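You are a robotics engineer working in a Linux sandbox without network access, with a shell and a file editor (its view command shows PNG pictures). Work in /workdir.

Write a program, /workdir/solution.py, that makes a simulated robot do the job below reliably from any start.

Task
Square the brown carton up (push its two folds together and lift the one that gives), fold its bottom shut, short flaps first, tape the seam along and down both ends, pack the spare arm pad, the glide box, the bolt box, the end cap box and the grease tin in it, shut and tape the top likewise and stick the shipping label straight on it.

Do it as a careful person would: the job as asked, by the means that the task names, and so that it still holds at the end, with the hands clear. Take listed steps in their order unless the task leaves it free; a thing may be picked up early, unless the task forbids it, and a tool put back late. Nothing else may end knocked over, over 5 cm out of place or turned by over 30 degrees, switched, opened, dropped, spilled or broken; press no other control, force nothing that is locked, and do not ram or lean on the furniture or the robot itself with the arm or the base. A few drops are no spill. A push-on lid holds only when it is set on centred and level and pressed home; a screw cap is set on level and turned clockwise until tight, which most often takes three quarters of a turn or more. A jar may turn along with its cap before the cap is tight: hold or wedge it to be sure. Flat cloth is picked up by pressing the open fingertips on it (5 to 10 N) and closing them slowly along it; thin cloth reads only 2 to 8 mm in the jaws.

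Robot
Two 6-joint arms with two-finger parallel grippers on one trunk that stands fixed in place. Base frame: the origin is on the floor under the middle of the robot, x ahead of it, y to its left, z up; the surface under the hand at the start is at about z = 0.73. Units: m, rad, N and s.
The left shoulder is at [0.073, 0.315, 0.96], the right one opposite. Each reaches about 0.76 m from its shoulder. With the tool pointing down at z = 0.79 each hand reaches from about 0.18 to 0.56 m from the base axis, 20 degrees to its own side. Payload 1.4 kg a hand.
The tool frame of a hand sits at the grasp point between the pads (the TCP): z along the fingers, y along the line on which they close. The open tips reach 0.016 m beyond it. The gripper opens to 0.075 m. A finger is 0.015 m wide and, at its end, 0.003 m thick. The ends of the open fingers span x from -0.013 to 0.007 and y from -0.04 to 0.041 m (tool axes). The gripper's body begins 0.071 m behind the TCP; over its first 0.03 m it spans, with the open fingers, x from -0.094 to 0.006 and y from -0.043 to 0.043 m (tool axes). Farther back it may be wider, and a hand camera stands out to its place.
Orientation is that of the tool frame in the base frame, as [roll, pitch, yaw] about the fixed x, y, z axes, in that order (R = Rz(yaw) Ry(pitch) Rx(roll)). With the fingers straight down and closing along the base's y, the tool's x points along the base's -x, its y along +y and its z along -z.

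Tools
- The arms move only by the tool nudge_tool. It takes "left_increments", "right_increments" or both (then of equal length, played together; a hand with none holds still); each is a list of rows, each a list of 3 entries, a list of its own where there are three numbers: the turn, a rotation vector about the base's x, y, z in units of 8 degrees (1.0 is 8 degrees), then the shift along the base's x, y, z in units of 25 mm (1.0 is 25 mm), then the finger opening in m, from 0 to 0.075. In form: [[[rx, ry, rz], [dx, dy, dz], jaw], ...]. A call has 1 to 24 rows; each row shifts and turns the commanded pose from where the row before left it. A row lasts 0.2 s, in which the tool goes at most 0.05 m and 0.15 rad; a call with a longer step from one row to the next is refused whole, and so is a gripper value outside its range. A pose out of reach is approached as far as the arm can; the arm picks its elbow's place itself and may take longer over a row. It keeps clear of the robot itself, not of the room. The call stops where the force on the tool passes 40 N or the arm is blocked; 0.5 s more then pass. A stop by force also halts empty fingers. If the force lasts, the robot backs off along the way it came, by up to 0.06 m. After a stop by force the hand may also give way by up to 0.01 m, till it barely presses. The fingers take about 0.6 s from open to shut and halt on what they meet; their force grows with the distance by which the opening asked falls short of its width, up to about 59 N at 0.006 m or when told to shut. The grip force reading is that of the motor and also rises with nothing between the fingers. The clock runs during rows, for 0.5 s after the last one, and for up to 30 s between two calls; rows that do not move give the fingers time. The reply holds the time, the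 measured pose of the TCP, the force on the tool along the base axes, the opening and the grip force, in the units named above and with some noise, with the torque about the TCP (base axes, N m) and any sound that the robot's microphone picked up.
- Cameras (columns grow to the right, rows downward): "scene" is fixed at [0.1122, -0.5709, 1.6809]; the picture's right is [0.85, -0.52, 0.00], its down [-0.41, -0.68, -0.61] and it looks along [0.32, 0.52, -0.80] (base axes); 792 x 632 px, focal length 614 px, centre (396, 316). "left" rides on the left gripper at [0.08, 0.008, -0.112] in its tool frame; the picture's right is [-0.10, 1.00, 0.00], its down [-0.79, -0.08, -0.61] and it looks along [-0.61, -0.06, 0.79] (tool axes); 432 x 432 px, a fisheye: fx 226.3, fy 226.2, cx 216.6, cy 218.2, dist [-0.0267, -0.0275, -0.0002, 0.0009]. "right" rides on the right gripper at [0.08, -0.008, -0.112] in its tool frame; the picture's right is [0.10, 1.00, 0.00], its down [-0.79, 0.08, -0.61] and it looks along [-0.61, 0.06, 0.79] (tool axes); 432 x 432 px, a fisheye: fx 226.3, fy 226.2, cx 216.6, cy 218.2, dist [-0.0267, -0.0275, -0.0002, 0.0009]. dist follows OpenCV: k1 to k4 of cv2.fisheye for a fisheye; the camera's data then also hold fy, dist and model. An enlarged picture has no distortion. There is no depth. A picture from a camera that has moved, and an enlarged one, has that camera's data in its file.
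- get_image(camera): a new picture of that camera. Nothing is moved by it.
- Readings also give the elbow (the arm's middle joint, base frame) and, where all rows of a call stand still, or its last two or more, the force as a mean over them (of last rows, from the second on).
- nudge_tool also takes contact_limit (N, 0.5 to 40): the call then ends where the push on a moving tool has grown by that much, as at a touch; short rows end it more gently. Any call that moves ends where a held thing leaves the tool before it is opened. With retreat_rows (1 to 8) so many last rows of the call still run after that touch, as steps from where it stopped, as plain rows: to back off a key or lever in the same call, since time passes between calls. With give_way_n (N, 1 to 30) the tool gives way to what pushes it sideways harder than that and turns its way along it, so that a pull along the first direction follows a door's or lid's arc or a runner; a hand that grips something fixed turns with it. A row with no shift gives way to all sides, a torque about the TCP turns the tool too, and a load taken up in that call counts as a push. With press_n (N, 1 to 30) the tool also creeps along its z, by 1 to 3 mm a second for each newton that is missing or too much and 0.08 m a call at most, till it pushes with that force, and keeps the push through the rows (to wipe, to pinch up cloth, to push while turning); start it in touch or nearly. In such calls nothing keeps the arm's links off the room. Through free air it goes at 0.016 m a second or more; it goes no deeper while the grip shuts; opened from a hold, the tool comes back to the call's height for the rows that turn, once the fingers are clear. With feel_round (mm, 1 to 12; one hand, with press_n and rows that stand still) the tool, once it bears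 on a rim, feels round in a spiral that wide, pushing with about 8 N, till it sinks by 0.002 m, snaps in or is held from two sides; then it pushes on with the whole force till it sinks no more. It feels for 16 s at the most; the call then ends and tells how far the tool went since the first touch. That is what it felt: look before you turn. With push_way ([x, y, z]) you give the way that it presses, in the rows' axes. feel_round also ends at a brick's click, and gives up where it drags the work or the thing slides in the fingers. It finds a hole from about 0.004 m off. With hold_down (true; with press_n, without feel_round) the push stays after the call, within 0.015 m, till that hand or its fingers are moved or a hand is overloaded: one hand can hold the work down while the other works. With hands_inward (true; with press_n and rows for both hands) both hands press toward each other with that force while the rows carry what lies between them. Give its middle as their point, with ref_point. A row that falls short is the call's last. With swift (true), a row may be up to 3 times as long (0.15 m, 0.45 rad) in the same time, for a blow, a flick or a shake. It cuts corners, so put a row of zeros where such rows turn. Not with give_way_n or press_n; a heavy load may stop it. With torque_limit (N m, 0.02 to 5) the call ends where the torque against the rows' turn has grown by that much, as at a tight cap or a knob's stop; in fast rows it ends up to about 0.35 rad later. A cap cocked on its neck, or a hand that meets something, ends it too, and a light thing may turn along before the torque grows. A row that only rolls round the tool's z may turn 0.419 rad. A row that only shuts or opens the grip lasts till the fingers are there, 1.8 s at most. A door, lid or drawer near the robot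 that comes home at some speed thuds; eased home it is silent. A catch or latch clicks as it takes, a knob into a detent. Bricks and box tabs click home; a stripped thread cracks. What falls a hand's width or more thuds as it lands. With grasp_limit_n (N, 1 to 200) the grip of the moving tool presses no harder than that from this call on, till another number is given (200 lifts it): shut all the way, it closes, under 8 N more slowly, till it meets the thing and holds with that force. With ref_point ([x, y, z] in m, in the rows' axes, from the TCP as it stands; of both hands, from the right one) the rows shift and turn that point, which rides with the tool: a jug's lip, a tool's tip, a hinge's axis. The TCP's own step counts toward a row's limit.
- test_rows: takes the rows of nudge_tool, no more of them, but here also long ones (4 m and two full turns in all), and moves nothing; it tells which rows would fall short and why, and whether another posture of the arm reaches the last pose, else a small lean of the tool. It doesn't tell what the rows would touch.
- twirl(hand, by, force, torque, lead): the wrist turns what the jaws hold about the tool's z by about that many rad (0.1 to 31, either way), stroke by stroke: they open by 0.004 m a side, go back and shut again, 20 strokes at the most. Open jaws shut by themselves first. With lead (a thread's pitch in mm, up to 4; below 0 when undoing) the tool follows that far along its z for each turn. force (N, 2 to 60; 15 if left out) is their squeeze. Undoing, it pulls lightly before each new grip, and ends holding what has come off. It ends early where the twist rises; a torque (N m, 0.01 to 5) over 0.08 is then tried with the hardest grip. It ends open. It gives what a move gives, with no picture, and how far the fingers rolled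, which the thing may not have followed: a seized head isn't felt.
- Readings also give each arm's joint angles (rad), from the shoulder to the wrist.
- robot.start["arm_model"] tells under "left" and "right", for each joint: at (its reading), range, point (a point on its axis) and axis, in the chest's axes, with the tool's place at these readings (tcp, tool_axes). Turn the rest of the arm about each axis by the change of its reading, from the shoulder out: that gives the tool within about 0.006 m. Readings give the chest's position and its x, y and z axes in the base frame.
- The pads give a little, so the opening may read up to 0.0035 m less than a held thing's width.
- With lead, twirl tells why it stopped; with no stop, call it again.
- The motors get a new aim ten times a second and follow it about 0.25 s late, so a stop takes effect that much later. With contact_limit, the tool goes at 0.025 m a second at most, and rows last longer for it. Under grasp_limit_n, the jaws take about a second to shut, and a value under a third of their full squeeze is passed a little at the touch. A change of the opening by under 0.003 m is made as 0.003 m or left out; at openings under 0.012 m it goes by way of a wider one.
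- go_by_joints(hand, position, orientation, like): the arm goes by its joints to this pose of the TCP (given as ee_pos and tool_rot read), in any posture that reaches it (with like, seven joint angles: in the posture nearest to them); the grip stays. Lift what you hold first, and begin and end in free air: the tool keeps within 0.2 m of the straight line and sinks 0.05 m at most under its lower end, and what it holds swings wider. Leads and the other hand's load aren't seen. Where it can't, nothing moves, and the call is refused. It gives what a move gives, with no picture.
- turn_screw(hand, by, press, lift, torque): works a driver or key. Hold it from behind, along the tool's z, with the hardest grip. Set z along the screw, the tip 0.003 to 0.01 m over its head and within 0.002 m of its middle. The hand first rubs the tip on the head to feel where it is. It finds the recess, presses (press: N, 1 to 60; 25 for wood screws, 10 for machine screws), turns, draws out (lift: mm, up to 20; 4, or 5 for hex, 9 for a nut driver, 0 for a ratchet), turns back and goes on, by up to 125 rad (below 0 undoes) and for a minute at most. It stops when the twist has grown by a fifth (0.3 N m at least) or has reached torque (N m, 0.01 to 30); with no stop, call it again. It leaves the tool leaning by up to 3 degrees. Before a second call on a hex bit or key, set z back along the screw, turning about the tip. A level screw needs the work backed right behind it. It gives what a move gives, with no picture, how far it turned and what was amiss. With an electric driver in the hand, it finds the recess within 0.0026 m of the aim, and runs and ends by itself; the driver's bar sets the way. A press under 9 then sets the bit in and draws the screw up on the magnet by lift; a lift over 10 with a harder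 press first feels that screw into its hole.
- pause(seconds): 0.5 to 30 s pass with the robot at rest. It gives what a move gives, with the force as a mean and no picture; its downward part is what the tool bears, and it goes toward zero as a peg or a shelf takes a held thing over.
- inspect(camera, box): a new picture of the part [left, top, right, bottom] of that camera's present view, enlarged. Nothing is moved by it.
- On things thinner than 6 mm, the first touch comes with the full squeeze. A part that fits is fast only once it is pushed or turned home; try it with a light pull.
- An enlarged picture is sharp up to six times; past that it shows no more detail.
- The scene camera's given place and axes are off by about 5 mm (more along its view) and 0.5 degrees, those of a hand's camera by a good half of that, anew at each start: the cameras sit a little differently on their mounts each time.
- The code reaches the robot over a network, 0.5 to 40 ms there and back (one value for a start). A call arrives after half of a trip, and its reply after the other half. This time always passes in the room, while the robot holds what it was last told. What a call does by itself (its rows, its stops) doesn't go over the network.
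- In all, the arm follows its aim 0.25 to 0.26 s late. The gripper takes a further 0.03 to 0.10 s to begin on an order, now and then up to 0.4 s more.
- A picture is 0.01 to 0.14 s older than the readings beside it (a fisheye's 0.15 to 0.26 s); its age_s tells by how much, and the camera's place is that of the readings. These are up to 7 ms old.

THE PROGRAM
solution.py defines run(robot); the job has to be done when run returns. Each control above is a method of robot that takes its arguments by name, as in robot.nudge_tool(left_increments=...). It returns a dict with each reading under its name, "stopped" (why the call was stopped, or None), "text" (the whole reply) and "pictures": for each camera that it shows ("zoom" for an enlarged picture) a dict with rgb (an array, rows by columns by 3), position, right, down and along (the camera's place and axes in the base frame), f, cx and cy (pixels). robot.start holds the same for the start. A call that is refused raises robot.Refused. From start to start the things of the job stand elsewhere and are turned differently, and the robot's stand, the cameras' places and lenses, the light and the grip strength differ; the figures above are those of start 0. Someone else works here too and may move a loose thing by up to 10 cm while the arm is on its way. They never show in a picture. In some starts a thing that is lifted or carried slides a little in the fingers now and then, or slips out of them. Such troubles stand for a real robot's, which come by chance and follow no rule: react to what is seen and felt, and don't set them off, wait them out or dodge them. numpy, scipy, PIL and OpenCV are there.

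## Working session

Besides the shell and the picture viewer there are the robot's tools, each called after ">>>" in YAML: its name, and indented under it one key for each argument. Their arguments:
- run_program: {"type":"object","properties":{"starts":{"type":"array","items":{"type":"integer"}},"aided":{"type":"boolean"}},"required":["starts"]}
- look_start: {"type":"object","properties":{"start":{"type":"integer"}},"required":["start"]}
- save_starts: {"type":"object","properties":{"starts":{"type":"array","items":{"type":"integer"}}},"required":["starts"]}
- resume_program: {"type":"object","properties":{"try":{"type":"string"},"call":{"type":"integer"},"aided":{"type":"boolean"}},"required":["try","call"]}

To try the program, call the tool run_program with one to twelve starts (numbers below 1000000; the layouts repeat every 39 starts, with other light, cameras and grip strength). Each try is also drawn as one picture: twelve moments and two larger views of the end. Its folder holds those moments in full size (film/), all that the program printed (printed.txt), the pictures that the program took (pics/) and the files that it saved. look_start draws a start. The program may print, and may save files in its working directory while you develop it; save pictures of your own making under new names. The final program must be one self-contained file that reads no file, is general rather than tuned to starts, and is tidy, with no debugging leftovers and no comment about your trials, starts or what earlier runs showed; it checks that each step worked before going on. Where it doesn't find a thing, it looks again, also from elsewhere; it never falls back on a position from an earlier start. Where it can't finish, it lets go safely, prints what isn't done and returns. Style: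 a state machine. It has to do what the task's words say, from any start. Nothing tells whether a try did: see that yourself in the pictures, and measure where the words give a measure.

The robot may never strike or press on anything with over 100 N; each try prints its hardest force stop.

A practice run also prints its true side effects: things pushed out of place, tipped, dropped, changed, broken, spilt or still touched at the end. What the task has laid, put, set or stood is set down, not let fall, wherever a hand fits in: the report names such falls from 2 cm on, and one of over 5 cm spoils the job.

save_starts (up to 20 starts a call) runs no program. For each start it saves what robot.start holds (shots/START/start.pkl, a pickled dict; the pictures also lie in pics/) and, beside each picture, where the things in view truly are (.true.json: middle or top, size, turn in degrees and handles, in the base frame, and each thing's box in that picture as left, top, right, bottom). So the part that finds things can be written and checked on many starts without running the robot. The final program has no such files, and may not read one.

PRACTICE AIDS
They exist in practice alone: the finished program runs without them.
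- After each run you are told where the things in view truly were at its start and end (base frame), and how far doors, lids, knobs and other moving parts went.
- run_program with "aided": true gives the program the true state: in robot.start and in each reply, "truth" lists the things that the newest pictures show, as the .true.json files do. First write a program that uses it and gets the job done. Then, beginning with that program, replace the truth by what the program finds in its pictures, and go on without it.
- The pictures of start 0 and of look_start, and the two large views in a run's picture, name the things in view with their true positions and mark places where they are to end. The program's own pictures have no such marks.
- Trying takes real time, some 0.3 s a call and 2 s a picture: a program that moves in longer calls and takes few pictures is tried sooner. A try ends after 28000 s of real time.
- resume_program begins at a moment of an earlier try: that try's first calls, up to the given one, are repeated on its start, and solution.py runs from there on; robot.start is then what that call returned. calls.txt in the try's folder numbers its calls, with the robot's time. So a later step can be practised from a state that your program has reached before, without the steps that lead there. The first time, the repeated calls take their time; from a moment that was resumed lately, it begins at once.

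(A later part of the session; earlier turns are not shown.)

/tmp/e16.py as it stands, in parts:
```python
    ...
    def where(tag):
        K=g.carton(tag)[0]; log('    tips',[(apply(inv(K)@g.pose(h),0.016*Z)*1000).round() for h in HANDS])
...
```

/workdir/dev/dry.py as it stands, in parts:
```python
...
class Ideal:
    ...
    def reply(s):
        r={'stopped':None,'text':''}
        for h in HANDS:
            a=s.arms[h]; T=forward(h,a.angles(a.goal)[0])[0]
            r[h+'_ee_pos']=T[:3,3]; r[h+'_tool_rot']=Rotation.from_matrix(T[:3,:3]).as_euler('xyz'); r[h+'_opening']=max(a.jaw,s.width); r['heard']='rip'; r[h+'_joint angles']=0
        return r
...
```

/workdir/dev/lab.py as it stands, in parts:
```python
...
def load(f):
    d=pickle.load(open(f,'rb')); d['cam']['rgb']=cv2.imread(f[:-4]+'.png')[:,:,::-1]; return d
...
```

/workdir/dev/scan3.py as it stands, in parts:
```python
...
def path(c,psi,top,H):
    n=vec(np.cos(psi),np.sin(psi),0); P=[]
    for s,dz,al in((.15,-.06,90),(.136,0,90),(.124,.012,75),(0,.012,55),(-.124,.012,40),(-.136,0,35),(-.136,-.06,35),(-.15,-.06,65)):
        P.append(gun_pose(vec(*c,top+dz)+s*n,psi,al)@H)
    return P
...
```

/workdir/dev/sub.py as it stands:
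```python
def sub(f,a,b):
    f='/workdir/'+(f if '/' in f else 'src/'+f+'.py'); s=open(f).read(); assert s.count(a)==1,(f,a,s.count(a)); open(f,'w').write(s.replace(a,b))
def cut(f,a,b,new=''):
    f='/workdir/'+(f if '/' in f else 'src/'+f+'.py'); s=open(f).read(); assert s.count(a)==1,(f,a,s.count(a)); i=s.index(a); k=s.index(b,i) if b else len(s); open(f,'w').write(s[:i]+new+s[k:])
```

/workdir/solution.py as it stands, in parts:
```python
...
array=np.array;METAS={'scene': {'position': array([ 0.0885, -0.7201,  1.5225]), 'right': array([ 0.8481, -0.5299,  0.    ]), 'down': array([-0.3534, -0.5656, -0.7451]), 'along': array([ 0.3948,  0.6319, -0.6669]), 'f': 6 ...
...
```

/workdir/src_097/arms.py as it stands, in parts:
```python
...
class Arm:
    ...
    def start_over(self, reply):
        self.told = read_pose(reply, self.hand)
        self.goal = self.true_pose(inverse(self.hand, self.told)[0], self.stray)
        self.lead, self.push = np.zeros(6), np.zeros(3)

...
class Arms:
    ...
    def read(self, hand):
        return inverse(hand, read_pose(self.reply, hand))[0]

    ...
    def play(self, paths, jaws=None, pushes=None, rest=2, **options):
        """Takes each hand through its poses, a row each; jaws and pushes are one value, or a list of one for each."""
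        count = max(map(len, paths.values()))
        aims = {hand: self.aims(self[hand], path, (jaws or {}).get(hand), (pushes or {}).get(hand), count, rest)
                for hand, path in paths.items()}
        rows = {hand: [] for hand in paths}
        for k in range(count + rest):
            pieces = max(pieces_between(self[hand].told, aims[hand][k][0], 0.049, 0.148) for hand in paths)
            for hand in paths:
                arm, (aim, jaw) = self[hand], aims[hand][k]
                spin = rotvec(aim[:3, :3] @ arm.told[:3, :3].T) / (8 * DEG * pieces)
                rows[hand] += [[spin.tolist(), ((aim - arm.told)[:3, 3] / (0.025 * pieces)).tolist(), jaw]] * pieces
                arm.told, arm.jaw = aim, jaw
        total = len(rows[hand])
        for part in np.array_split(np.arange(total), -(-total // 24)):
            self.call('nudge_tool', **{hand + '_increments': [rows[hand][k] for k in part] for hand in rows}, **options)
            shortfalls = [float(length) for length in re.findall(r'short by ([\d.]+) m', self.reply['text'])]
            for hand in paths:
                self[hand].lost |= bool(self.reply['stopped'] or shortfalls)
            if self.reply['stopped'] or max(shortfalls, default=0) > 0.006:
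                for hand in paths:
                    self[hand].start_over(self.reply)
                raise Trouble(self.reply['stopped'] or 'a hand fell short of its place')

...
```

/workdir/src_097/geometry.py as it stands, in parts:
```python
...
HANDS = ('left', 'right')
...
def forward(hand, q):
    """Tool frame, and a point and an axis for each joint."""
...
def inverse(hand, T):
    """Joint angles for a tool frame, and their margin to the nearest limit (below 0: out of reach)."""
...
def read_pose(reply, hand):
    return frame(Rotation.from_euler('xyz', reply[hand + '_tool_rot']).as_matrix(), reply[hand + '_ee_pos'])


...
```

```bash
cd /workdir; cat > /tmp/a2.py <<'E'
__name__='x'
exec(open('/workdir/dev/lab.py').read())
for R in sorted(os.listdir('/workdir/runs')):
  if R[:3] not in ('098','101','097','092'): continue
  calls=[l.split() for l in open('/workdir/runs/%s/calls.txt'%R)]
  J=[int(c[0]) for c in calls if len(c)>3 and c[3]=='go_by_joints']
  log=open('/workdir/runs/%s/log.txt'%R).read()
  ev=re.findall(r"^(\d+) +! nudge_tool \{'(\w+ ?\w*)",log,re.M)
  if not J: continue
  print(R,'anchors',J,'events',ev)
  for h in HANDS:
    rows=[]
    for f in sorted(glob.glob('/workdir/runs/%s/n*.pkl'%R)):
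      n=int(os.path.basename(f)[1:5])
      d=pickle.load(open(f,'rb')); a=d['state']['arms'][h]; r=d['views'][-1][3]
      lag=a['lead']*np.where(a['lead']>0,*a['friction'])
      exp=forward(h,inverse(h,a['told'])[0]-lag)[0]
      if np.abs(a['push']).max()==0 and not d['state']['held'][h]: rows.append((n,*((read_pose(r,h)-exp)[:3,3]*1000)))
    rows=np.array(rows); B=[0]+sorted(set(J))+[9999]
    print('  ',h,' | '.join('%d: %s n%d'%(a,np.mean(rows[m,1:],0).round().astype(int),m.sum()) for a,b in zip(B,B[1:]) for m in [(rows[:,0]>a)&(rows[:,0]<b)] if m.sum()>2))
E
python3 /tmp/a2.py 2>&1 | tail -60
```

```text
092_start81 anchors [107, 109] events [('99', 'stopped'), ('257', 'heard'), ('260', 'heard'), ('262', 'heard'), ('269', 'heard'), ('271', 'heard'), ('273', 'heard'), ('275', 'heard'), ('277', 'heard'), ('279', 'heard'), ('288', 'heard'), ('289', 'heard'), ('292', 'heard'), ('294', 'heard'), ('296', 'heard'), ('298', 'heard'), ('305', 'heard'), ('307', 'heard'), ('309', 'heard'), ('313', 'heard'), ('645', 'heard'), ('647', 'heard'), ('649', 'heard'), ('652', 'heard'), ('658', 'heard'), ('660', 'heard'), ('663', 'heard'), ('664', 'heard'), ('666', 'heard'), ('668', 'heard'), ('670', 'heard'), ('679', 'heard'), ('681', 'heard'), ('684', 'heard'), ('686', 'heard'), ('688', 'heard'), ('695', 'heard'), ('697', 'heard'), ('699', 'heard'), ('701', 'heard'), ('702', 'heard')]
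   left 0: [0 1 0] n10 | 109: [-1  2  0] n65
   right 0: [-1  1 -1] n9 | 109: [ 0 -1  3] n62
092_start85 anchors [603] events [('254', 'heard'), ('256', 'heard'), ('258', 'heard'), ('265', 'heard'), ('267', 'heard'), ('269', 'heard'), ('271', 'heard'), ('273', 'heard'), ('275', 'heard'), ('284', 'heard'), ('286', 'heard'), ('288', 'heard'), ('290', 'heard'), ('292', 'heard'), ('294', 'heard'), ('301', 'heard'), ('303', 'heard'), ('305', 'heard'), ('308', 'heard'), ('596', 'stopped'), ('646', 'heard'), ('650', 'heard'), ('652', 'heard'), ('654', 'heard'), ('660', 'heard'), ('663', 'heard'), ('665', 'heard'), ('666', 'heard'), ('668', 'heard'), ('670', 'heard'), ('672', 'heard'), ('681', 'heard'), ('684', 'heard'), ('686', 'heard'), ('688', 'heard'), ('690', 'heard'), ('696', 'heard'), ('699', 'heard'), ('701', 'heard'), ('702', 'heard'), ('704', 'heard')]
   left 0: [0 0 1] n52 | 603: [ 1  2 -3] n25
   right 0: [-1 -1  0] n56 | 603: [0 1 0] n17
Traceback (most recent call last):
  File "/tmp/a2.py", line 7, in <module>
    log=open('/workdir/runs/%s/log.txt'%R).read()
        ~~~~^^^^^^^^^^^^^^^^^^^^^^^^^^^^^^
FileNotFoundError: [Errno 2] No such file or directory: '/workdir/runs/097_start58/log.txt'
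```

```bash
cd /workdir; sed -i "s/('098','101','097','092')/('098','101','091','092','086','085')/; s/  if not J: continue/  ev=[e for e in ev if e[1]!='heard']\n  if not J: continue/" /tmp/a2.py; python3 /tmp/a2.py 2>&1 | tail -70 | cut -c1-220
```

```text
085_start12 anchors [176, 178] events [('168', 'stopped')]
   left 0: [ 0  2 -1] n15 | 178: [-1  2 -1] n37
   right 0: [-2  0 -3] n14 | 178: [ 0 -1  0] n42
085_start14 anchors [306, 308] events [('298', 'stopped')]
   left 0: [-2  1 -1] n25 | 308: [-1  1 -1] n39
   right 0: [-3  0 -4] n24 | 308: [ 1 -1  4] n43
085_start3 anchors [306, 308] events [('301', 'left hand')]
   left 0: [-1  0 -1] n23 | 308: [0 0 0] n33
   right 0: [ 0  1 -2] n18 | 308: [-1 -1  1] n30
085_start4 anchors [274, 576, 578] events [('267', 'stopped'), ('573', 'left hand')]
   left 0: [-1  1 -1] n24 | 274: [ 0  4 -5] n27 | 578: [-2 -1  0] n3
   right 0: [-2  1 -2] n22 | 274: [ 0 -1  3] n28 | 578: [ 0  0 -1] n3
085_start8 anchors [684, 686] events [('676', 'stopped')]
   left 0: [-1  0 -1] n55 | 686: [-1  0 -1] n17
   right 0: [ 1 -1  2] n57 | 686: [-2  1 -1] n17
086_start55 anchors [402] events [('395', 'stopped')]
   left 0: [0 0 1] n37 | 402: [1 1 0] n82
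   right 0: [ 0  0 -1] n31 | 402: [ 3  2 -5] n62
086_start7 anchors [243, 245] events [('235', 'stopped')]
   left 0: [0 1 1] n21 | 245: [1 0 2] n65
   right 0: [0 1 0] n20 | 245: [ 1 -1  3] n63
091_start41 anchors [154, 156, 296, 298] events [('146', 'stopped'), ('288', 'stopped')]
   left 0: [-1  1 -2] n15 | 156: [-2  0  0] n11 | 298: [0 0 0] n64
   right 0: [-2  1 -2] n14 | 156: [-2  1 -1] n11 | 298: [-2  1  5] n60
091_start52 anchors [183, 185] events [('177', 'left hand')]
   left 0: [-1  1 -1] n17 | 185: [-1  0 -1] n60
   right 0: [ 0  0 -1] n16 | 185: [ 0 -1  3] n57
092_start81 anchors [107, 109] events [('99', 'stopped')]
   left 0: [0 1 0] n10 | 109: [-1  2  0] n65
   right 0: [-1  1 -1] n9 | 109: [ 0 -1  3] n62
092_start85 anchors [603] events [('596', 'stopped')]
   left 0: [0 0 1] n52 | 603: [ 1  2 -3] n25
   right 0: [-1 -1  0] n56 | 603: [0 1 0] n17
098_start80 anchors [142, 399, 477] events [('135', 'stopped'), ('381', 'left hand'), ('392', 'left hand'), ('470', 'stopped')]
   left 0: [-1  1  0] n12 | 142: [ 7 -1  1] n23 | 399: [-2  0 -3] n8 | 477: [ 0  1 -1] n39
   right 0: [-2  0 -2] n11 | 142: [0 0 2] n18 | 399: [-2  1  1] n12 | 477: [0 0 3] n37
098_start91 anchors [404] events [('397', 'stopped')]
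   left 0: [0 0 0] n37 | 404: [0 0 0] n63
   right 0: [ 0  0 -1] n31 | 404: [ 3  0 -6] n53
098_start95 anchors [404] events [('397', 'stopped')]
   left 0: [-1  0 -1] n37 | 404: [-1  0  1] n43
   right 0: [0 1 0] n31 | 404: [ 2  1 -4] n45
101_start24 anchors [144, 387] events [('137', 'stopped'), ('380', 'left hand')]
   left 0: [-1  1  0] n12 | 144: [7 2 0] n22 | 387: [-1  0  1] n44
   right 0: [ 0  1 -1] n11 | 144: [1 0 0] n17 | 387: [-1  0  1] n46
```

```bash
cd /workdir; python3 - <<'E'
exec(open('/workdir/dev/sub.py').read())
sub('arms',"""            for hand in paths:
                self[hand].lost |= bool(self.reply['stopped'] or shortfalls)
            if self.reply['stopped'] or max(shortfalls, default=0) > 0.006:
                for hand in paths:
                    self[hand].start_over(self.reply)
""","""            # A stop changes the command of an idle arm too.
            upset = HANDS if self.reply['stopped'] else paths if shortfalls else ()
            for hand in upset:
                self[hand].lost = True
            if self.reply['stopped'] or max(shortfalls, default=0) > 0.006:
                for hand in upset:
                    self[hand].start_over(self.reply)
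""")
E
grep -n "stopped" runs/098_start91/log.txt runs/098_start95/log.txt runs/086_start55/log.txt runs/098_start80/log.txt runs/092_start85/log.txt runs/091_start41/log.txt runs/092_start81/log.txt | grep TROUBLE | cut -c1-140; dev/dd 3 7 >/dev/null; dev/df 3 7
```

```text
runs/098_start91/log.txt:214:398    TROUBLE pack stopped in row 5 (left hand): the held thing left the tool; the commanded pose is now the m
runs/098_start95/log.txt:211:398    TROUBLE pack stopped in row 4 (left hand): the held thing left the tool; the commanded pose is now the m
runs/086_start55/log.txt:207:396    TROUBLE pack stopped in row 5 (left hand): the held thing left the tool; the commanded pose is now the m
runs/098_start80/log.txt:44:136    TROUBLE square_up stopped in row 8 (right hand): the force on the tool passed its limit at 40 N (the read
runs/098_start80/log.txt:247:471    TROUBLE pack stopped in row 5 (left hand): the held thing left the tool; the commanded pose is now the m
runs/092_start85/log.txt:272:597    TROUBLE tape stopped in row 5 (right hand): the held thing left the tool; the commanded pose is now the 
runs/091_start41/log.txt:50:147    TROUBLE squeeze stopped in row 5 (right hand): the force on the tool passed its limit at 40 N (the readin
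runs/091_start41/log.txt:100:289    TROUBLE tape stopped in row 9 (right hand): the held thing left the tool; the commanded pose is now the 
runs/092_start81/log.txt:32:100    TROUBLE squeeze stopped in row 3 (right hand): the force on the tool passed its limit at 40 N (the readin
3 draw_label around r -0.000@851 label
3 lay_label around l -0.000@895 label; around r 0.003@895 label; arms -0.022@891
7 survey; around r 0.003@340 gun
7 stand_up; trunk r 0.018@502
7 draw_label around r -0.000@851 label
7 lay_label around l -0.000@895 label; around r 0.003@895 label; arms -0.022@891
```

```bash
cd /workdir; python3 dev/build.py; python3 -c "import ast;ast.parse(open('solution.py').read())"
```

```text
(no output)
```

>>> run_program:
  starts: [43,44,46,47,50,53,54,56]
  aided: true

```text
start 43: the program ran to its end; ended at 1250 s after 919 calls; force stops 1, the hardest at 40 N; side effects: none; picture: runs/104_start43/film.png
truly, at the start (base frame, m): spare arm pad middle [0.591, 0.296, 0.754], turned -94.0 degrees; brown carton inside top [0.408, 0.04, 0.818], turned -106.0 degrees; glide box middle [0.384, 0.35, 0.761], turned -94.0 degrees; bolt box middle [0.479, 0.349, 0.757], turned -94.0 degrees; end cap box middle [0.377, 0.256, 0.759], turned -4.0 degrees; grease tin middle [0.483, 0.253, 0.757], turned -94.0 degrees; shipping label middle [0.543, -0.512, 0.817], turned -85.0 degrees; brown carton back bottom flap middle [0.314, -0.11, 0.742], turned to 0.0 degrees (shut 90.0, open 0.0); order board middle [0.496, 0.302, 0.736], turned -94.0 degrees; brown carton left bottom flap middle [0.375, 0.086, 0.739], turned to 0.0 degrees (shut 90.0, open 0.0); brown carton right bottom flap middle [0.308, -0.145, 0.735], turned to -0.0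 degrees (shut 90.0, open 0.0); brown carton front bottom flap middle [0.361, 0.053, 0.732], turned to 0.0 degrees (shut 90.0, open 0.0); brown carton back wall middle [0.404, -0.136, 0.742], turned to 178.0 degrees (shut 90.0, open 0.0); brown carton left wall middle [0.461, 0.061, 0.739], turned to 2.0 degrees (shut 90.0, open 0.0); brown carton right wall middle [0.394, -0.17, 0.735], turned to 2.0 degrees (shut 90.0, open 0.0); brown carton left top flap middle [0.547, 0.036, 0.739], turned to 0.0 degrees (shut 90.0, open 0.0)
truly, at the end (base frame, m): brown carton middle [0.481, -0.138, 0.782], turned -179.0 degrees; shipping label middle [0.477, -0.1, 0.835], turned -91.0 degrees; red tape gun middle [0.505, -0.355, 0.771], turned 5.0 degrees; packing board middle [0.522, -0.444, 0.736], turned -85.0 degrees; label feeder middle [0.569, -0.51, 0.779], turned -85.0 degrees; order board middle [0.496, 0.302, 0.736], turned -94.0 degrees; teal work t-shirt middle [0.477, 0.622, 0.774], its own corners (two of the hem, then the upper outer ends) [[0.383, 0.614, 0.734], [0.488, 0.642, 0.732], [0.397, 0.494, 0.742], [0.408, 0.682, 0.731]], the middle of its top edge [0.588, 0.59, 0.734], 12% lying open; brown carton front top flap middle [0.48, -0.095, 0.833], turned to 90.3 degrees (shut 90.0, open 0.0); brown carton right top flap middle [0.398, -0.052, 0.826], turned to 93.8 degrees (shut 90.0, open 0.0); brown carton right wall middle [0.355, -0.054, 0.782], turned to 88.8 degrees (shut 90.0, open 0.0)
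truly, parts that move: brown carton back bottom flap turns from 90 (shut) to 0 (open) degrees: 0 at the start, -0.6 to 90.4 on the way, 90 at the end; brown carton left bottom flap turns from 90 (shut) to 0 (open) degrees: 0 at the start, -1.1 to 152.8 on the way, 89.7 at the end; brown carton right bottom flap turns from 90 (shut) to 0 (open) degrees: -0 at the start, -0.4 to 151.6 on the way, 89.7 at the end; brown carton front bottom flap turns from 90 (shut) to 0 (open) degrees: 0 at the start, -0.7 to 90.4 on the way, 90 at the end; brown carton back wall turns from 90 (shut) to 0 (open) degrees: 178 at the start, 45 to 178 on the way, 91.2 at the end; brown carton left wall turns from 90 (shut) to 0 (open) degrees: 2 at the start, 2 to 95.6 on the way, 88.8 at the end; brown carton right wall turns from 90 (shut) to 0 (open) degrees: 2 at the start, 2 to 135 on the way, 88.8 at the end; brown carton left top flap turns from 90 (shut) to 0 (open) degrees: 0 at the start, 0 to 141.2 on the way, 90.6 at the end
turn_gun: stopped in row 2 (right hand): the force on the tool passed its limit at 40 N (the readings are from after the stop); the commanded pose is now the measured one
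turn_over: the carton didn't turn over
pack: the jaws don't get round the spare arm pad
pack: the jaws don't get round the end cap box
The job is done.

start 44: the program ran to its end; ended at 1132 s after 825 calls; force stops 0; side effects: none; picture: runs/104_start44/film.png
truly, at the start (base frame, m): brown carton middle [0.44, 0.025, 0.732], turned -90.0 degrees; spare arm pad middle [0.52, 0.318, 0.754], turned 90.0 degrees; brown carton inside top [0.395, 0.025, 0.818], turned -90.0 degrees; glide box middle [0.73, 0.278, 0.761], turned 90.0 degrees; bolt box middle [0.635, 0.273, 0.757], turned 90.0 degrees; end cap box middle [0.73, 0.373, 0.759], turned 180.0 degrees; grease tin middle [0.625, 0.368, 0.757], turned 90.0 degrees; shipping label middle [0.535, -0.515, 0.817], turned -90.0 degrees; brown carton back bottom flap middle [0.346, -0.145, 0.742], turned to 0.0 degrees (shut 90.0, open 0.0); brown carton front bottom flap middle [0.346, 0.025, 0.732], turned to 0.0 degrees (shut 90.0, open 0.0); brown carton left bottom flap middle [0.35, 0.06, 0.739], turned to 0.0 degrees (shut 90.0, open 0.0); brown carton right bottom flap middle [0.35, -0.18, 0.735], turned to -0.0 degrees (shut 90.0, open 0.0); brown carton back wall middle [0.44, -0.145, 0.742], turned to 178.0 degrees (shut 90.0, open 0.0); brown carton left wall middle [0.44, 0.06, 0.739], turned to 2.0 degrees (shut 90.0, open 0.0); brown carton right wall middle [0.44, -0.18, 0.735], turned to 2.0 degrees (shut 90.0, open 0.0); brown carton back top flap middle [0.534, -0.145, 0.742], turned to 0.0 degrees (shut 90.0, open 0.0)
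truly, at the end (base frame, m): brown carton middle [0.49, -0.132, 0.782], turned -174.0 degrees; shipping label middle [0.483, -0.09, 0.835], turned -85.0 degrees; red tape gun middle [0.513, -0.363, 0.771], turned -1.0 degrees; packing board middle [0.522, -0.446, 0.736], turned -90.0 degrees; label feeder middle [0.563, -0.515, 0.779], turned -90.0 degrees; teal work t-shirt middle [0.477, 0.622, 0.774], its own corners (two of the hem, then the upper outer ends) [[0.383, 0.614, 0.734], [0.488, 0.642, 0.732], [0.397, 0.494, 0.742], [0.408, 0.682, 0.731]], the middle of its top edge [0.588, 0.59, 0.734], 12% lying open; order board middle [0.6, 0.319, 0.736], turned 90.0 degrees; brown carton front top flap middle [0.485, -0.089, 0.833], turned to 90.3 degrees (shut 90.0, open 0.0); brown carton right top flap middle [0.4, -0.053, 0.826], turned to 93.6 degrees (shut 90.0, open 0.0); brown carton right wall middle [0.358, -0.059, 0.782], turned to 88.6 degrees (shut 90.0, open 0.0)
truly, parts that move: brown carton back bottom flap turns from 90 (shut) to 0 (open) degrees: 0 at the start, -2.8 to 90.3 on the way, 90 at the end; brown carton front bottom flap turns from 90 (shut) to 0 (open) degrees: 0 at the start, -3.8 to 90.3 on the way, 90 at the end; brown carton left bottom flap turns from 90 (shut) to 0 (open) degrees: 0 at the start, -0.4 to 149.4 on the way, 89.7 at the end; brown carton right bottom flap turns from 90 (shut) to 0 (open) degrees: -0 at the start, -0.7 to 148 on the way, 89.7 at the end; brown carton back wall turns from 90 (shut) to 0 (open) degrees: 178 at the start, 45 to 178 on the way, 91.4 at the end; brown carton left wall turns from 90 (shut) to 0 (open) degrees: 2 at the start, 2 to 135 on the way, 88.6 at the end; brown carton right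 wall turns from 90 (shut) to 0 (open) degrees: 2 at the start, 2 to 135 on the way, 88.6 at the end; brown carton back top flap turns from 90 (shut) to 0 (open) degrees: 0 at the start, -0.8 to 90.4 on the way, 90.3 at the end
The job is done.

start 46: the program ran to its end; ended at 1082 s after 803 calls; force stops 0; side effects: none; picture: runs/104_start46/film.png
truly, at the start (base frame, m): brown carton middle [0.376, -0.002, 0.732], turned -65.0 degrees; spare arm pad middle [0.51, 0.264, 0.754], turned -94.0 degrees; brown carton inside top [0.335, -0.021, 0.818], turned -65.0 degrees; glide box middle [0.303, 0.317, 0.761], turned -94.0 degrees; bolt box middle [0.398, 0.316, 0.757], turned -94.0 degrees; end cap box middle [0.297, 0.222, 0.759], turned -4.0 degrees; grease tin middle [0.402, 0.22, 0.757], turned -94.0 degrees; shipping label middle [0.425, -0.549, 0.817], turned -89.0 degrees; brown carton left bottom flap middle [0.279, -0.008, 0.739], turned to 0.0 degrees (shut 90.0, open 0.0); brown carton front bottom flap middle [0.291, -0.042, 0.732], turned to 0.0 degrees (shut 90.0, open 0.0); brown carton left wall middle [0.361, 0.03, 0.739], turned to 2.0 degrees (shut 90.0, open 0.0); order board middle [0.415, 0.27, 0.736], turned -94.0 degrees; brown carton back bottom flap middle [0.363, -0.195, 0.742], turned to 0.0 degrees (shut 90.0, open 0.0); brown carton left top flap middle [0.442, 0.069, 0.739], turned to 0.0 degrees (shut 90.0, open 0.0); brown carton back wall middle [0.448, -0.155, 0.742], turned to 178.0 degrees (shut 90.0, open 0.0); brown carton front top flap middle [0.46, 0.039, 0.732], turned to 0.0 degrees (shut 90.0, open 0.0)
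truly, at the end (base frame, m): brown carton middle [0.491, -0.144, 0.782], turned -177.0 degrees; shipping label middle [0.482, -0.101, 0.835], turned -89.0 degrees; red tape gun middle [0.402, -0.39, 0.771], turned 2.0 degrees; teal work t-shirt middle [0.377, 0.572, 0.774], its own corners (two of the hem, then the upper outer ends) [[0.283, 0.564, 0.734], [0.388, 0.592, 0.732], [0.297, 0.444, 0.742], [0.308, 0.632, 0.731]], the middle of its top edge [0.488, 0.54, 0.734], 12% lying open; packing board middle [0.408, -0.479, 0.736], turned -89.0 degrees; label feeder middle [0.451, -0.548, 0.779], turned -89.0 degrees; order board middle [0.415, 0.27, 0.736], turned -94.0 degrees; brown carton front top flap middle [0.489, -0.101, 0.833], turned to 90.3 degrees (shut 90.0, open 0.0); brown carton right top flap middle [0.406, -0.06, 0.826], turned to 93.7 degrees (shut 90.0, open 0.0); brown carton right wall middle [0.363, -0.063, 0.782], turned to 88.6 degrees (shut 90.0, open 0.0)
truly, parts that move: brown carton left bottom flap turns from 90 (shut) to 0 (open) degrees: 0 at the start, -0.8 to 153.4 on the way, 89.7 at the end; brown carton front bottom flap turns from 90 (shut) to 0 (open) degrees: 0 at the start, -5.3 to 90.4 on the way, 90 at the end; brown carton left wall turns from 90 (shut) to 0 (open) degrees: 2 at the start, 2 to 132.2 on the way, 88.6 at the end; brown carton back bottom flap turns from 90 (shut) to 0 (open) degrees: 0 at the start, -3.4 to 90.3 on the way, 90 at the end; brown carton left top flap turns from 90 (shut) to 0 (open) degrees: 0 at the start, 0 to 141.1 on the way, 90.4 at the end; brown carton back wall turns from 90 (shut) to 0 (open) degrees: 178 at the start, 47.8 to 178 on the way, 91.4 at the end; brown carton front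 top flap turns from 90 (shut) to 0 (open) degrees: 0 at the start, -1.5 to 90.4 on the way, 90.3 at the end; brown carton right bottom flap turns from 90 (shut) to 0 (open) degrees: -0 at the start, -2.2 to 149.8 on the way, 89.7 at the end
The job is done.

start 47: the program ran to its end; ended at 1170 s after 868 calls; force stops 0; side effects: none; picture: runs/104_start47/film.png
truly, at the start (base frame, m): brown carton middle [0.475, 0.018, 0.732], turned -93.0 degrees; spare arm pad middle [0.643, 0.289, 0.754], turned -86.0 degrees; brown carton inside top [0.43, 0.021, 0.818], turned -93.0 degrees; glide box middle [0.431, 0.313, 0.761], turned -86.0 degrees; bolt box middle [0.525, 0.325, 0.757], turned -86.0 degrees; end cap box middle [0.438, 0.218, 0.759], turned 4.0 degrees; grease tin middle [0.542, 0.232, 0.757], turned -86.0 degrees; shipping label middle [0.552, -0.511, 0.817], turned -99.0 degrees; brown carton back bottom flap middle [0.371, -0.146, 0.742], turned to 0.0 degrees (shut 90.0, open 0.0); brown carton front bottom flap middle [0.381, 0.023, 0.732], turned to 0.0 degrees (shut 90.0, open 0.0); brown carton left bottom flap middle [0.387, 0.058, 0.739], turned to 0.0 degrees (shut 90.0, open 0.0); brown carton right bottom flap middle [0.373, -0.181, 0.735], turned to -0.0 degrees (shut 90.0, open 0.0); brown carton back wall middle [0.465, -0.152, 0.742], turned to 178.0 degrees (shut 90.0, open 0.0); teal work t-shirt middle [0.527, 0.622, 0.774], its own corners (two of the hem, then the upper outer ends) [[0.433, 0.614, 0.734], [0.538, 0.642, 0.732], [0.447, 0.494, 0.742], [0.458, 0.682, 0.731]], the middle of its top edge [0.638, 0.59, 0.734], 12% lying open; brown carton left wall middle [0.477, 0.053, 0.739], turned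 to 2.0 degrees (shut 90.0, open 0.0); brown carton right wall middle [0.463, -0.187, 0.735], turned to 2.0 degrees (shut 90.0, open 0.0)
truly, at the end (base frame, m): brown carton middle [0.488, -0.139, 0.782], turned -176.0 degrees; shipping label middle [0.482, -0.097, 0.835], turned -87.0 degrees; packing board middle [0.547, -0.439, 0.736], turned -99.0 degrees; label feeder middle [0.576, -0.515, 0.779], turned -99.0 degrees; red tape gun middle [0.556, -0.351, 0.771], turned -10.0 degrees; order board middle [0.538, 0.283, 0.736], turned -87.0 degrees; teal work t-shirt middle [0.527, 0.622, 0.774], its own corners (two of the hem, then the upper outer ends) [[0.433, 0.614, 0.734], [0.538, 0.642, 0.732], [0.447, 0.494, 0.742], [0.458, 0.682, 0.731]], the middle of its top edge [0.638, 0.59, 0.734], 12% lying open; brown carton front top flap middle [0.485, -0.095, 0.833], turned to 90.2 degrees (shut 90.0, open 0.0); brown carton right top flap middle [0.4, -0.056, 0.827], turned to 93.4 degrees (shut 90.0, open 0.0); brown carton right wall middle [0.357, -0.06, 0.782], turned to 87.7 degrees (shut 90.0, open 0.0)
truly, parts that move: brown carton back bottom flap turns from 90 (shut) to 0 (open) degrees: 0 at the start, -3.7 to 90.3 on the way, 90 at the end; brown carton front bottom flap turns from 90 (shut) to 0 (open) degrees: 0 at the start, -2.7 to 90.4 on the way, 90 at the end; brown carton left bottom flap turns from 90 (shut) to 0 (open) degrees: 0 at the start, -0.2 to 154.6 on the way, 89.7 at the end; brown carton right bottom flap turns from 90 (shut) to 0 (open) degrees: -0 at the start, -1.3 to 143 on the way, 89.7 at the end; brown carton back wall turns from 90 (shut) to 0 (open) degrees: 178 at the start, 45 to 178 on the way, 92.3 at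 the end; brown carton left wall turns from 90 (shut) to 0 (open) degrees: 2 at the start, 2 to 135 on the way, 87.7 at the end; brown carton right wall turns from 90 (shut) to 0 (open) degrees: 2 at the start, 2 to 135 on the way, 87.7 at the end; brown carton left top flap turns from 90 (shut) to 0 (open) degrees: 0 at the start, 0 to 141.2 on the way, 90 at the end
pack: the jaws don't get round the spare arm pad
The job is done.

start 50: the program ran to its end; ended at 1083 s after 813 calls; force stops 0; side effects: none; picture: runs/104_start50/film.png
truly, at the start (base frame, m): brown carton middle [0.432, -0.024, 0.732], turned -73.0 degrees; spare arm pad middle [0.564, 0.236, 0.754], turned -94.0 degrees; brown carton inside top [0.389, -0.037, 0.818], turned -73.0 degrees; glide box middle [0.357, 0.289, 0.761], turned -94.0 degrees; bolt box middle [0.453, 0.288, 0.757], turned -94.0 degrees; end cap box middle [0.351, 0.194, 0.759], turned -4.0 degrees; grease tin middle [0.457, 0.193, 0.757], turned -94.0 degrees; shipping label middle [0.533, -0.55, 0.817], turned -87.0 degrees; brown carton front bottom flap middle [0.342, -0.051, 0.732], turned to 0.0 degrees (shut 90.0, open 0.0); brown carton left bottom flap middle [0.336, -0.016, 0.739], turned to 0.0 degrees (shut 90.0, open 0.0); teal work t-shirt middle [0.477, 0.572, 0.774], its own corners (two of the hem, then the upper outer ends) [[0.383, 0.564, 0.734], [0.488, 0.592, 0.732], [0.397, 0.444, 0.742], [0.408, 0.632, 0.731]], the middle of its top edge [0.588, 0.54, 0.734], 12% lying open; brown carton back bottom flap middle [0.391, -0.214, 0.742], turned to 0.0 degrees (shut 90.0, open 0.0); brown carton left wall middle [0.422, 0.01, 0.739], turned to 2.0 degrees (shut 90.0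, open 0.0); brown carton right bottom flap middle [0.405, -0.246, 0.735], turned to -0.0 degrees (shut 90.0, open 0.0); brown carton back wall middle [0.481, -0.186, 0.742], turned to 178.0 degrees (shut 90.0, open 0.0); brown carton right wall middle [0.491, -0.22, 0.735], turned to 2.0 degrees (shut 90.0, open 0.0)
truly, at the end (base frame, m): brown carton middle [0.49, -0.15, 0.782], turned -177.0 degrees; shipping label middle [0.496, -0.111, 0.835], turned -88.0 degrees; red tape gun middle [0.5, -0.397, 0.771], turned 3.0 degrees; teal work t-shirt middle [0.477, 0.572, 0.774], its own corners (two of the hem, then the upper outer ends) [[0.383, 0.564, 0.734], [0.488, 0.592, 0.732], [0.397, 0.444, 0.742], [0.408, 0.632, 0.731]], the middle of its top edge [0.588, 0.54, 0.734], 12% lying open; packing board middle [0.513, -0.482, 0.736], turned -86.0 degrees; label feeder middle [0.559, -0.549, 0.779], turned -86.0 degrees; order board middle [0.47, 0.242, 0.736], turned -94.0 degrees; brown carton front top flap middle [0.487, -0.107, 0.833], turned to 90.3 degrees (shut 90.0, open 0.0); brown carton right top flap middle [0.404, -0.067, 0.826], turned to 93.7 degrees (shut 90.0, open 0.0); brown carton right wall middle [0.361, -0.071, 0.782], turned to 88.7 degrees (shut 90.0, open 0.0)
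truly, parts that move: brown carton front bottom flap turns from 90 (shut) to 0 (open) degrees: 0 at the start, -1.2 to 90.4 on the way, 90 at the end; brown carton left bottom flap turns from 90 (shut) to 0 (open) degrees: 0 at the start, -1.5 to 154.7 on the way, 89.7 at the end; brown carton back bottom flap turns from 90 (shut) to 0 (open) degrees: 0 at the start, -1.5 to 90.4 on the way, 90 at the end; brown carton left wall turns from 90 (shut) to 0 (open) degrees: 2 at the start, 2 to 135 on the way, 88.7 at the end; brown carton right bottom flap turns from 90 (shut) to 0 (open) degrees: -0 at the start, -0.6 to 149.7 on the way, 89.7 at the end; brown carton back wall turns from 90 (shut) to 0 (open) degrees: 178 at the start, 45 to 178 on the way, 91.3 at the end; brown carton right wall turns from 90 (shut) to 0 (open) degrees: 2 at the start, 2 to 135 on the way, 88.7 at the end; brown carton left top flap turns from 90 (shut) to 0 (open) degrees: 0 at the start, 0 to 141.1 on the way, 90.5 at the end
The job is done.

start 53: the program ran to its end; ended at 1149 s after 821 calls; force stops 0; side effects: none; picture: runs/104_start53/film.png
truly, at the start (base frame, m): brown carton middle [0.472, 0.072, 0.732], turned -99.0 degrees; spare arm pad middle [0.409, 0.364, 0.754], turned 84.0 degrees; brown carton inside top [0.428, 0.08, 0.818], turned -99.0 degrees; glide box middle [0.614, 0.302, 0.761], turned 84.0 degrees; bolt box middle [0.519, 0.307, 0.757], turned 84.0 degrees; end cap box middle [0.624, 0.397, 0.759], turned 174.0 degrees; grease tin middle [0.519, 0.403, 0.757], turned 84.0 degrees; shipping label middle [0.632, -0.49, 0.817], turned -74.0 degrees; brown carton back bottom flap middle [0.351, -0.08, 0.742], turned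 to 0.0 degrees (shut 90.0, open 0.0); brown carton right bottom flap middle [0.349, -0.115, 0.735], turned to -0.0 degrees (shut 90.0, open 0.0); brown carton front bottom flap middle [0.379, 0.088, 0.732], turned to 0.0 degrees (shut 90.0, open 0.0); brown carton left bottom flap middle [0.389, 0.122, 0.739], turned to 0.0 degrees (shut 90.0, open 0.0); brown carton back wall middle [0.444, -0.095, 0.742], turned to 178.0 degrees (shut 90.0, open 0.0); teal work t-shirt middle [0.477, 0.672, 0.774], its own corners (two of the hem, then the upper outer ends) [[0.383, 0.664, 0.734], [0.488, 0.692, 0.732], [0.397, 0.544, 0.742], [0.408, 0.732, 0.731]], the middle of its top edge [0.588, 0.64, 0.734], 12% lying open; brown carton left wall middle [0.477, 0.107, 0.739], turned to 2.0 degrees (shut 90.0, open 0.0); brown carton back top flap middle [0.536, -0.111, 0.742], turned to 0.0 degrees (shut 90.0, open 0.0)
truly, at the end (base frame, m): brown carton middle [0.487, -0.118, 0.782], turned -177.0 degrees; shipping label middle [0.484, -0.077, 0.835], turned -88.0 degrees; order board middle [0.507, 0.355, 0.736], turned 84.0 degrees; red tape gun middle [0.571, -0.346, 0.771], turned 18.0 degrees; teal work t-shirt middle [0.477, 0.672, 0.774], its own corners (two of the hem, then the upper outer ends) [[0.383, 0.664, 0.734], [0.488, 0.692, 0.732], [0.397, 0.544, 0.742], [0.408, 0.732, 0.731]], the middle of its top edge [0.588, 0.64, 0.734], 12% lying open; packing board middle [0.599, -0.426, 0.736], turned -74.0 degrees; label feeder middle [0.657, -0.483, 0.779], turned -74.0 degrees; brown carton front top flap middle [0.484, -0.075, 0.833], turned to 90.3 degrees (shut 90.0, open 0.0); brown carton right top flap middle [0.401, -0.035, 0.828], turned to 91.8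 degrees (shut 90.0, open 0.0); brown carton right wall middle [0.358, -0.038, 0.782], turned to 88.6 degrees (shut 90.0, open 0.0); brown carton back wall middle [0.473, 0.055, 0.782], turned to 91.4 degrees (shut 90.0, open 0.0)
truly, parts that move: brown carton back bottom flap turns from 90 (shut) to 0 (open) degrees: 0 at the start, -2.8 to 90.4 on the way, 90 at the end; brown carton right bottom flap turns from 90 (shut) to 0 (open) degrees: -0 at the start, -0 to 155.1 on the way, 89.7 at the end; brown carton front bottom flap turns from 90 (shut) to 0 (open) degrees: 0 at the start, -4.9 to 90.4 on the way, 90 at the end; brown carton left bottom flap turns from 90 (shut) to 0 (open) degrees: 0 at the start, -0.8 to 151.1 on the way, 89.7 at the end; brown carton back wall turns from 90 (shut) to 0 (open) degrees: 178 at the start, 45 to 178 on the way, 91.4 at the end; brown carton left wall turns from 90 (shut) to 0 (open) degrees: 2 at the start, 2 to 106.1 on the way, 88.6 at the end; brown carton back top flap turns from 90 (shut) to 0 (open) degrees: 0 at the start, 0 to 90.4 on the way, 90.3 at the end; brown carton right wall turns from 90 (shut) to 0 (open) degrees: 2 at the start, 2 to 135 on the way, 88.6 at the end
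The job is done.

start 54: the program ran to its end; ended at 1092 s after 820 calls; force stops 0; side effects: none; picture: runs/104_start54/film.png
truly, at the start (base frame, m): spare arm pad middle [0.636, 0.457, 0.754], turned -97.0 degrees; brown carton inside top [0.448, 0.167, 0.818], turned -86.0 degrees; glide box middle [0.432, 0.523, 0.761], turned -97.0 degrees; bolt box middle [0.527, 0.516, 0.757], turned -97.0 degrees; end cap box middle [0.42, 0.429, 0.759], turned -7.0 degrees; grease tin middle [0.525, 0.42, 0.757], turned -97.0 degrees; shipping label middle [0.586, -0.362, 0.817], turned -89.0 degrees; brown carton back bottom flap middle [0.412, -0.006, 0.742], turned to 0.0 degrees (shut 90.0, open 0.0); brown carton right bottom flap middle [0.418, -0.041, 0.735], turned to -0.0 degrees (shut 90.0, open 0.0); brown carton front bottom flap middle [0.399, 0.164, 0.732], turned to 0.0 degrees (shut 90.0, open 0.0); brown carton left bottom flap middle [0.4, 0.199, 0.739], turned to 0.0 degrees (shut 90.0, open 0.0); brown carton back wall middle [0.505, 0.001, 0.742], turned to 178.0 degrees (shut 90.0, open 0.0); brown carton right wall middle [0.508, -0.034, 0.735], turned to 2.0 degrees (shut 90.0, open 0.0); brown carton left wall middle [0.49, 0.206, 0.739], turned to 2.0 degrees (shut 90.0, open 0.0); order board middle [0.541, 0.469, 0.736], turned -97.0 degrees; brown carton back top flap middle [0.599, 0.009, 0.742], turned to 0.0 degrees (shut 90.0, open 0.0)
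truly, at the end (base frame, m): brown carton middle [0.413, -0.032, 0.782], turned 151.0 degrees; spare arm pad middle [0.491, 0.067, 0.749], turned 151.0 degrees; brown carton inside top [0.455, 0.043, 0.738], turned 151.0 degrees; glide box middle [0.442, 0.016, 0.754], turned 150.0 degrees; bolt box middle [0.471, 0.075, 0.776], turned 151.0 degrees; end cap box middle [0.415, -0.005, 0.789], turned -29.0 degrees; grease tin middle [0.47, 0.073, 0.806], turned -119.0 degrees; shipping label middle [0.586, -0.362, 0.817], turned -89.0 degrees; red tape gun middle [0.449, -0.334, 0.771], turned 67.0 degrees; order board middle [0.537, 0.472, 0.736], turned -98.0 degrees; brown carton back top flap middle [0.494, 0.122, 0.876], turned to -1.4 degrees (shut 90.0, open 0.0); label feeder middle [0.612, -0.361, 0.779], turned -89.0 degrees; brown carton right top flap middle [0.385, 0.084, 0.829], turned to 89.9 degrees (shut 90.0, open 0.0); brown carton right wall middle [0.347, 0.104, 0.782], turned to 88.3 degrees (shut 90.0, open 0.0); packing board middle [0.57, -0.292, 0.736], turned -89.0 degrees; brown carton front top flap middle [0.403, -0.05, 0.871], turned to -28.9 degrees (shut 90.0, open 0.0)
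truly, parts that move: brown carton back bottom flap turns from 90 (shut) to 0 (open) degrees: 0 at the start, 0 to 90.3 on the way, 90 at the end; brown carton right bottom flap turns from 90 (shut) to 0 (open) degrees: -0 at the start, -1 to 147.7 on the way, 89.7 at the end; brown carton front bottom flap turns from 90 (shut) to 0 (open) degrees: 0 at the start, 0 to 90.3 on the way, 90 at the end; brown carton left bottom flap turns from 90 (shut) to 0 (open) degrees: 0 at the start, 0 to 149.7 on the way, 89.7 at the end; brown carton back wall turns from 90 (shut) to 0 (open) degrees: 178 at the start, 45 to 178 on the way, 91.7 at the end; brown carton right wall turns from 90 (shut) to 0 (open) degrees: 2 at the start, 2 to 135 on the way, 88.3 at the end; brown carton left wall turns from 90 (shut) to 0 (open) degrees: 2 at the start, 2 to 135 on the way, 88.3 at the end; brown carton back top flap turns from 90 (shut) to 0 (open) degrees: 0 at the start, -2.2 to 1.3 on the way, -1.4 at the end
tape: stopped in row 5 (right hand): the held thing left the tool; the commanded pose is now the measured one
fold_short: a short flap doesn't go far enough
fold_short: a short flap doesn't go far enough
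fold_short: a short flap doesn't go far enough
fold_short: a fingertip has lost its flap
fold_short: a fingertip has lost its flap
Not done: fold the top shut, tape the top, put the tape gun back, stick the label on.

start 56: the program ran to its end; ended at 1135 s after 827 calls; force stops 0; side effects: none; picture: runs/104_start56/film.png
truly, at the start (base frame, m): brown carton middle [0.442, 0.104, 0.732], turned -57.0 degrees; spare arm pad middle [0.597, 0.381, 0.754], turned -88.0 degrees; brown carton inside top [0.405, 0.08, 0.818], turned -57.0 degrees; glide box middle [0.386, 0.415, 0.761], turned -88.0 degrees; bolt box middle [0.481, 0.423, 0.757], turned -88.0 degrees; end cap box middle [0.389, 0.32, 0.759], turned 2.0 degrees; grease tin middle [0.494, 0.328, 0.757], turned -88.0 degrees; shipping label middle [0.515, -0.472, 0.817], turned -97.0 degrees; packing board middle [0.508, -0.401, 0.736], turned -97.0 degrees; red tape gun middle [0.512, -0.316, 0.771], turned -7.0 degrees; label feeder middle [0.54, -0.475, 0.779], turned -97.0 degrees; teal work t-shirt middle [0.477, 0.672, 0.774], its own corners (two of the hem, then the upper outer ends) [[0.383, 0.664, 0.734], [0.488, 0.692, 0.732], [0.397, 0.544, 0.742], [0.408, 0.732, 0.731]], the middle of its top edge [0.588, 0.64, 0.734], 12% lying open; brown carton right bottom flap middle [0.479, -0.117, 0.735], turned to -0.0 degrees (shut 90.0, open 0.0); brown carton back bottom flap middle [0.456, -0.09, 0.742], turned to 0.0 degrees (shut 90.0, open 0.0); order board middle [0.502, 0.379, 0.736], turned -88.0 degrees
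truly, at the end (base frame, m): brown carton middle [0.487, -0.076, 0.782], turned -173.0 degrees; shipping label middle [0.481, -0.038, 0.835], turned -84.0 degrees; label feeder middle [0.54, -0.476, 0.779], turned -97.0 degrees; order board middle [0.501, 0.383, 0.736], turned -89.0 degrees; packing board middle [0.508, -0.401, 0.736], turned -97.0 degrees; red tape gun middle [0.513, -0.315, 0.771], turned -4.0 degrees; teal work t-shirt middle [0.477, 0.672, 0.774], its own corners (two of the hem, then the upper outer ends) [[0.383, 0.664, 0.734], [0.488, 0.692, 0.732], [0.397, 0.544, 0.742], [0.408, 0.732, 0.731]], the middle of its top edge [0.588, 0.64, 0.734], 12% lying open; brown carton back wall middle [0.461, 0.096, 0.782], turned to 91.4 degrees (shut 90.0, open 0.0); brown carton back top flap middle [0.467, 0.053, 0.833], turned to 90.3 degrees (shut 90.0, open 0.0)
truly, parts that move: brown carton right bottom flap turns from 90 (shut) to 0 (open) degrees: -0 at the start, -0.5 to 148.8 on the way, 89.7 at the end; brown carton back bottom flap turns from 90 (shut) to 0 (open) degrees: 0 at the start, -2.1 to 90.3 on the way, 90 at the end; brown carton left top flap turns from 90 (shut) to 0 (open) degrees: 0 at the start, 0 to 141.1 on the way, 90.6 at the end; brown carton left wall turns from 90 (shut) to 0 (open) degrees: 2 at the start, 2 to 114.6 on the way, 88.6 at the end; brown carton front top flap turns from 90 (shut) to 0 (open) degrees: 0 at the start, -2.1 to 90.4 on the way, 90.3 at the end; brown carton left bottom flap turns from 90 (shut) to 0 (open) degrees: 0 at the start, -0.4 to 155 on the way, 89.7 at the end; brown carton front bottom flap turns from 90 (shut) to 0 (open) degrees: 0 at the start, -1.9 to 90.4 on the way,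 90 at the end; brown carton back wall turns from 90 (shut) to 0 (open) degrees: 178 at the start, 45 to 178 on the way, 91.4 at the end
The job is done.
```

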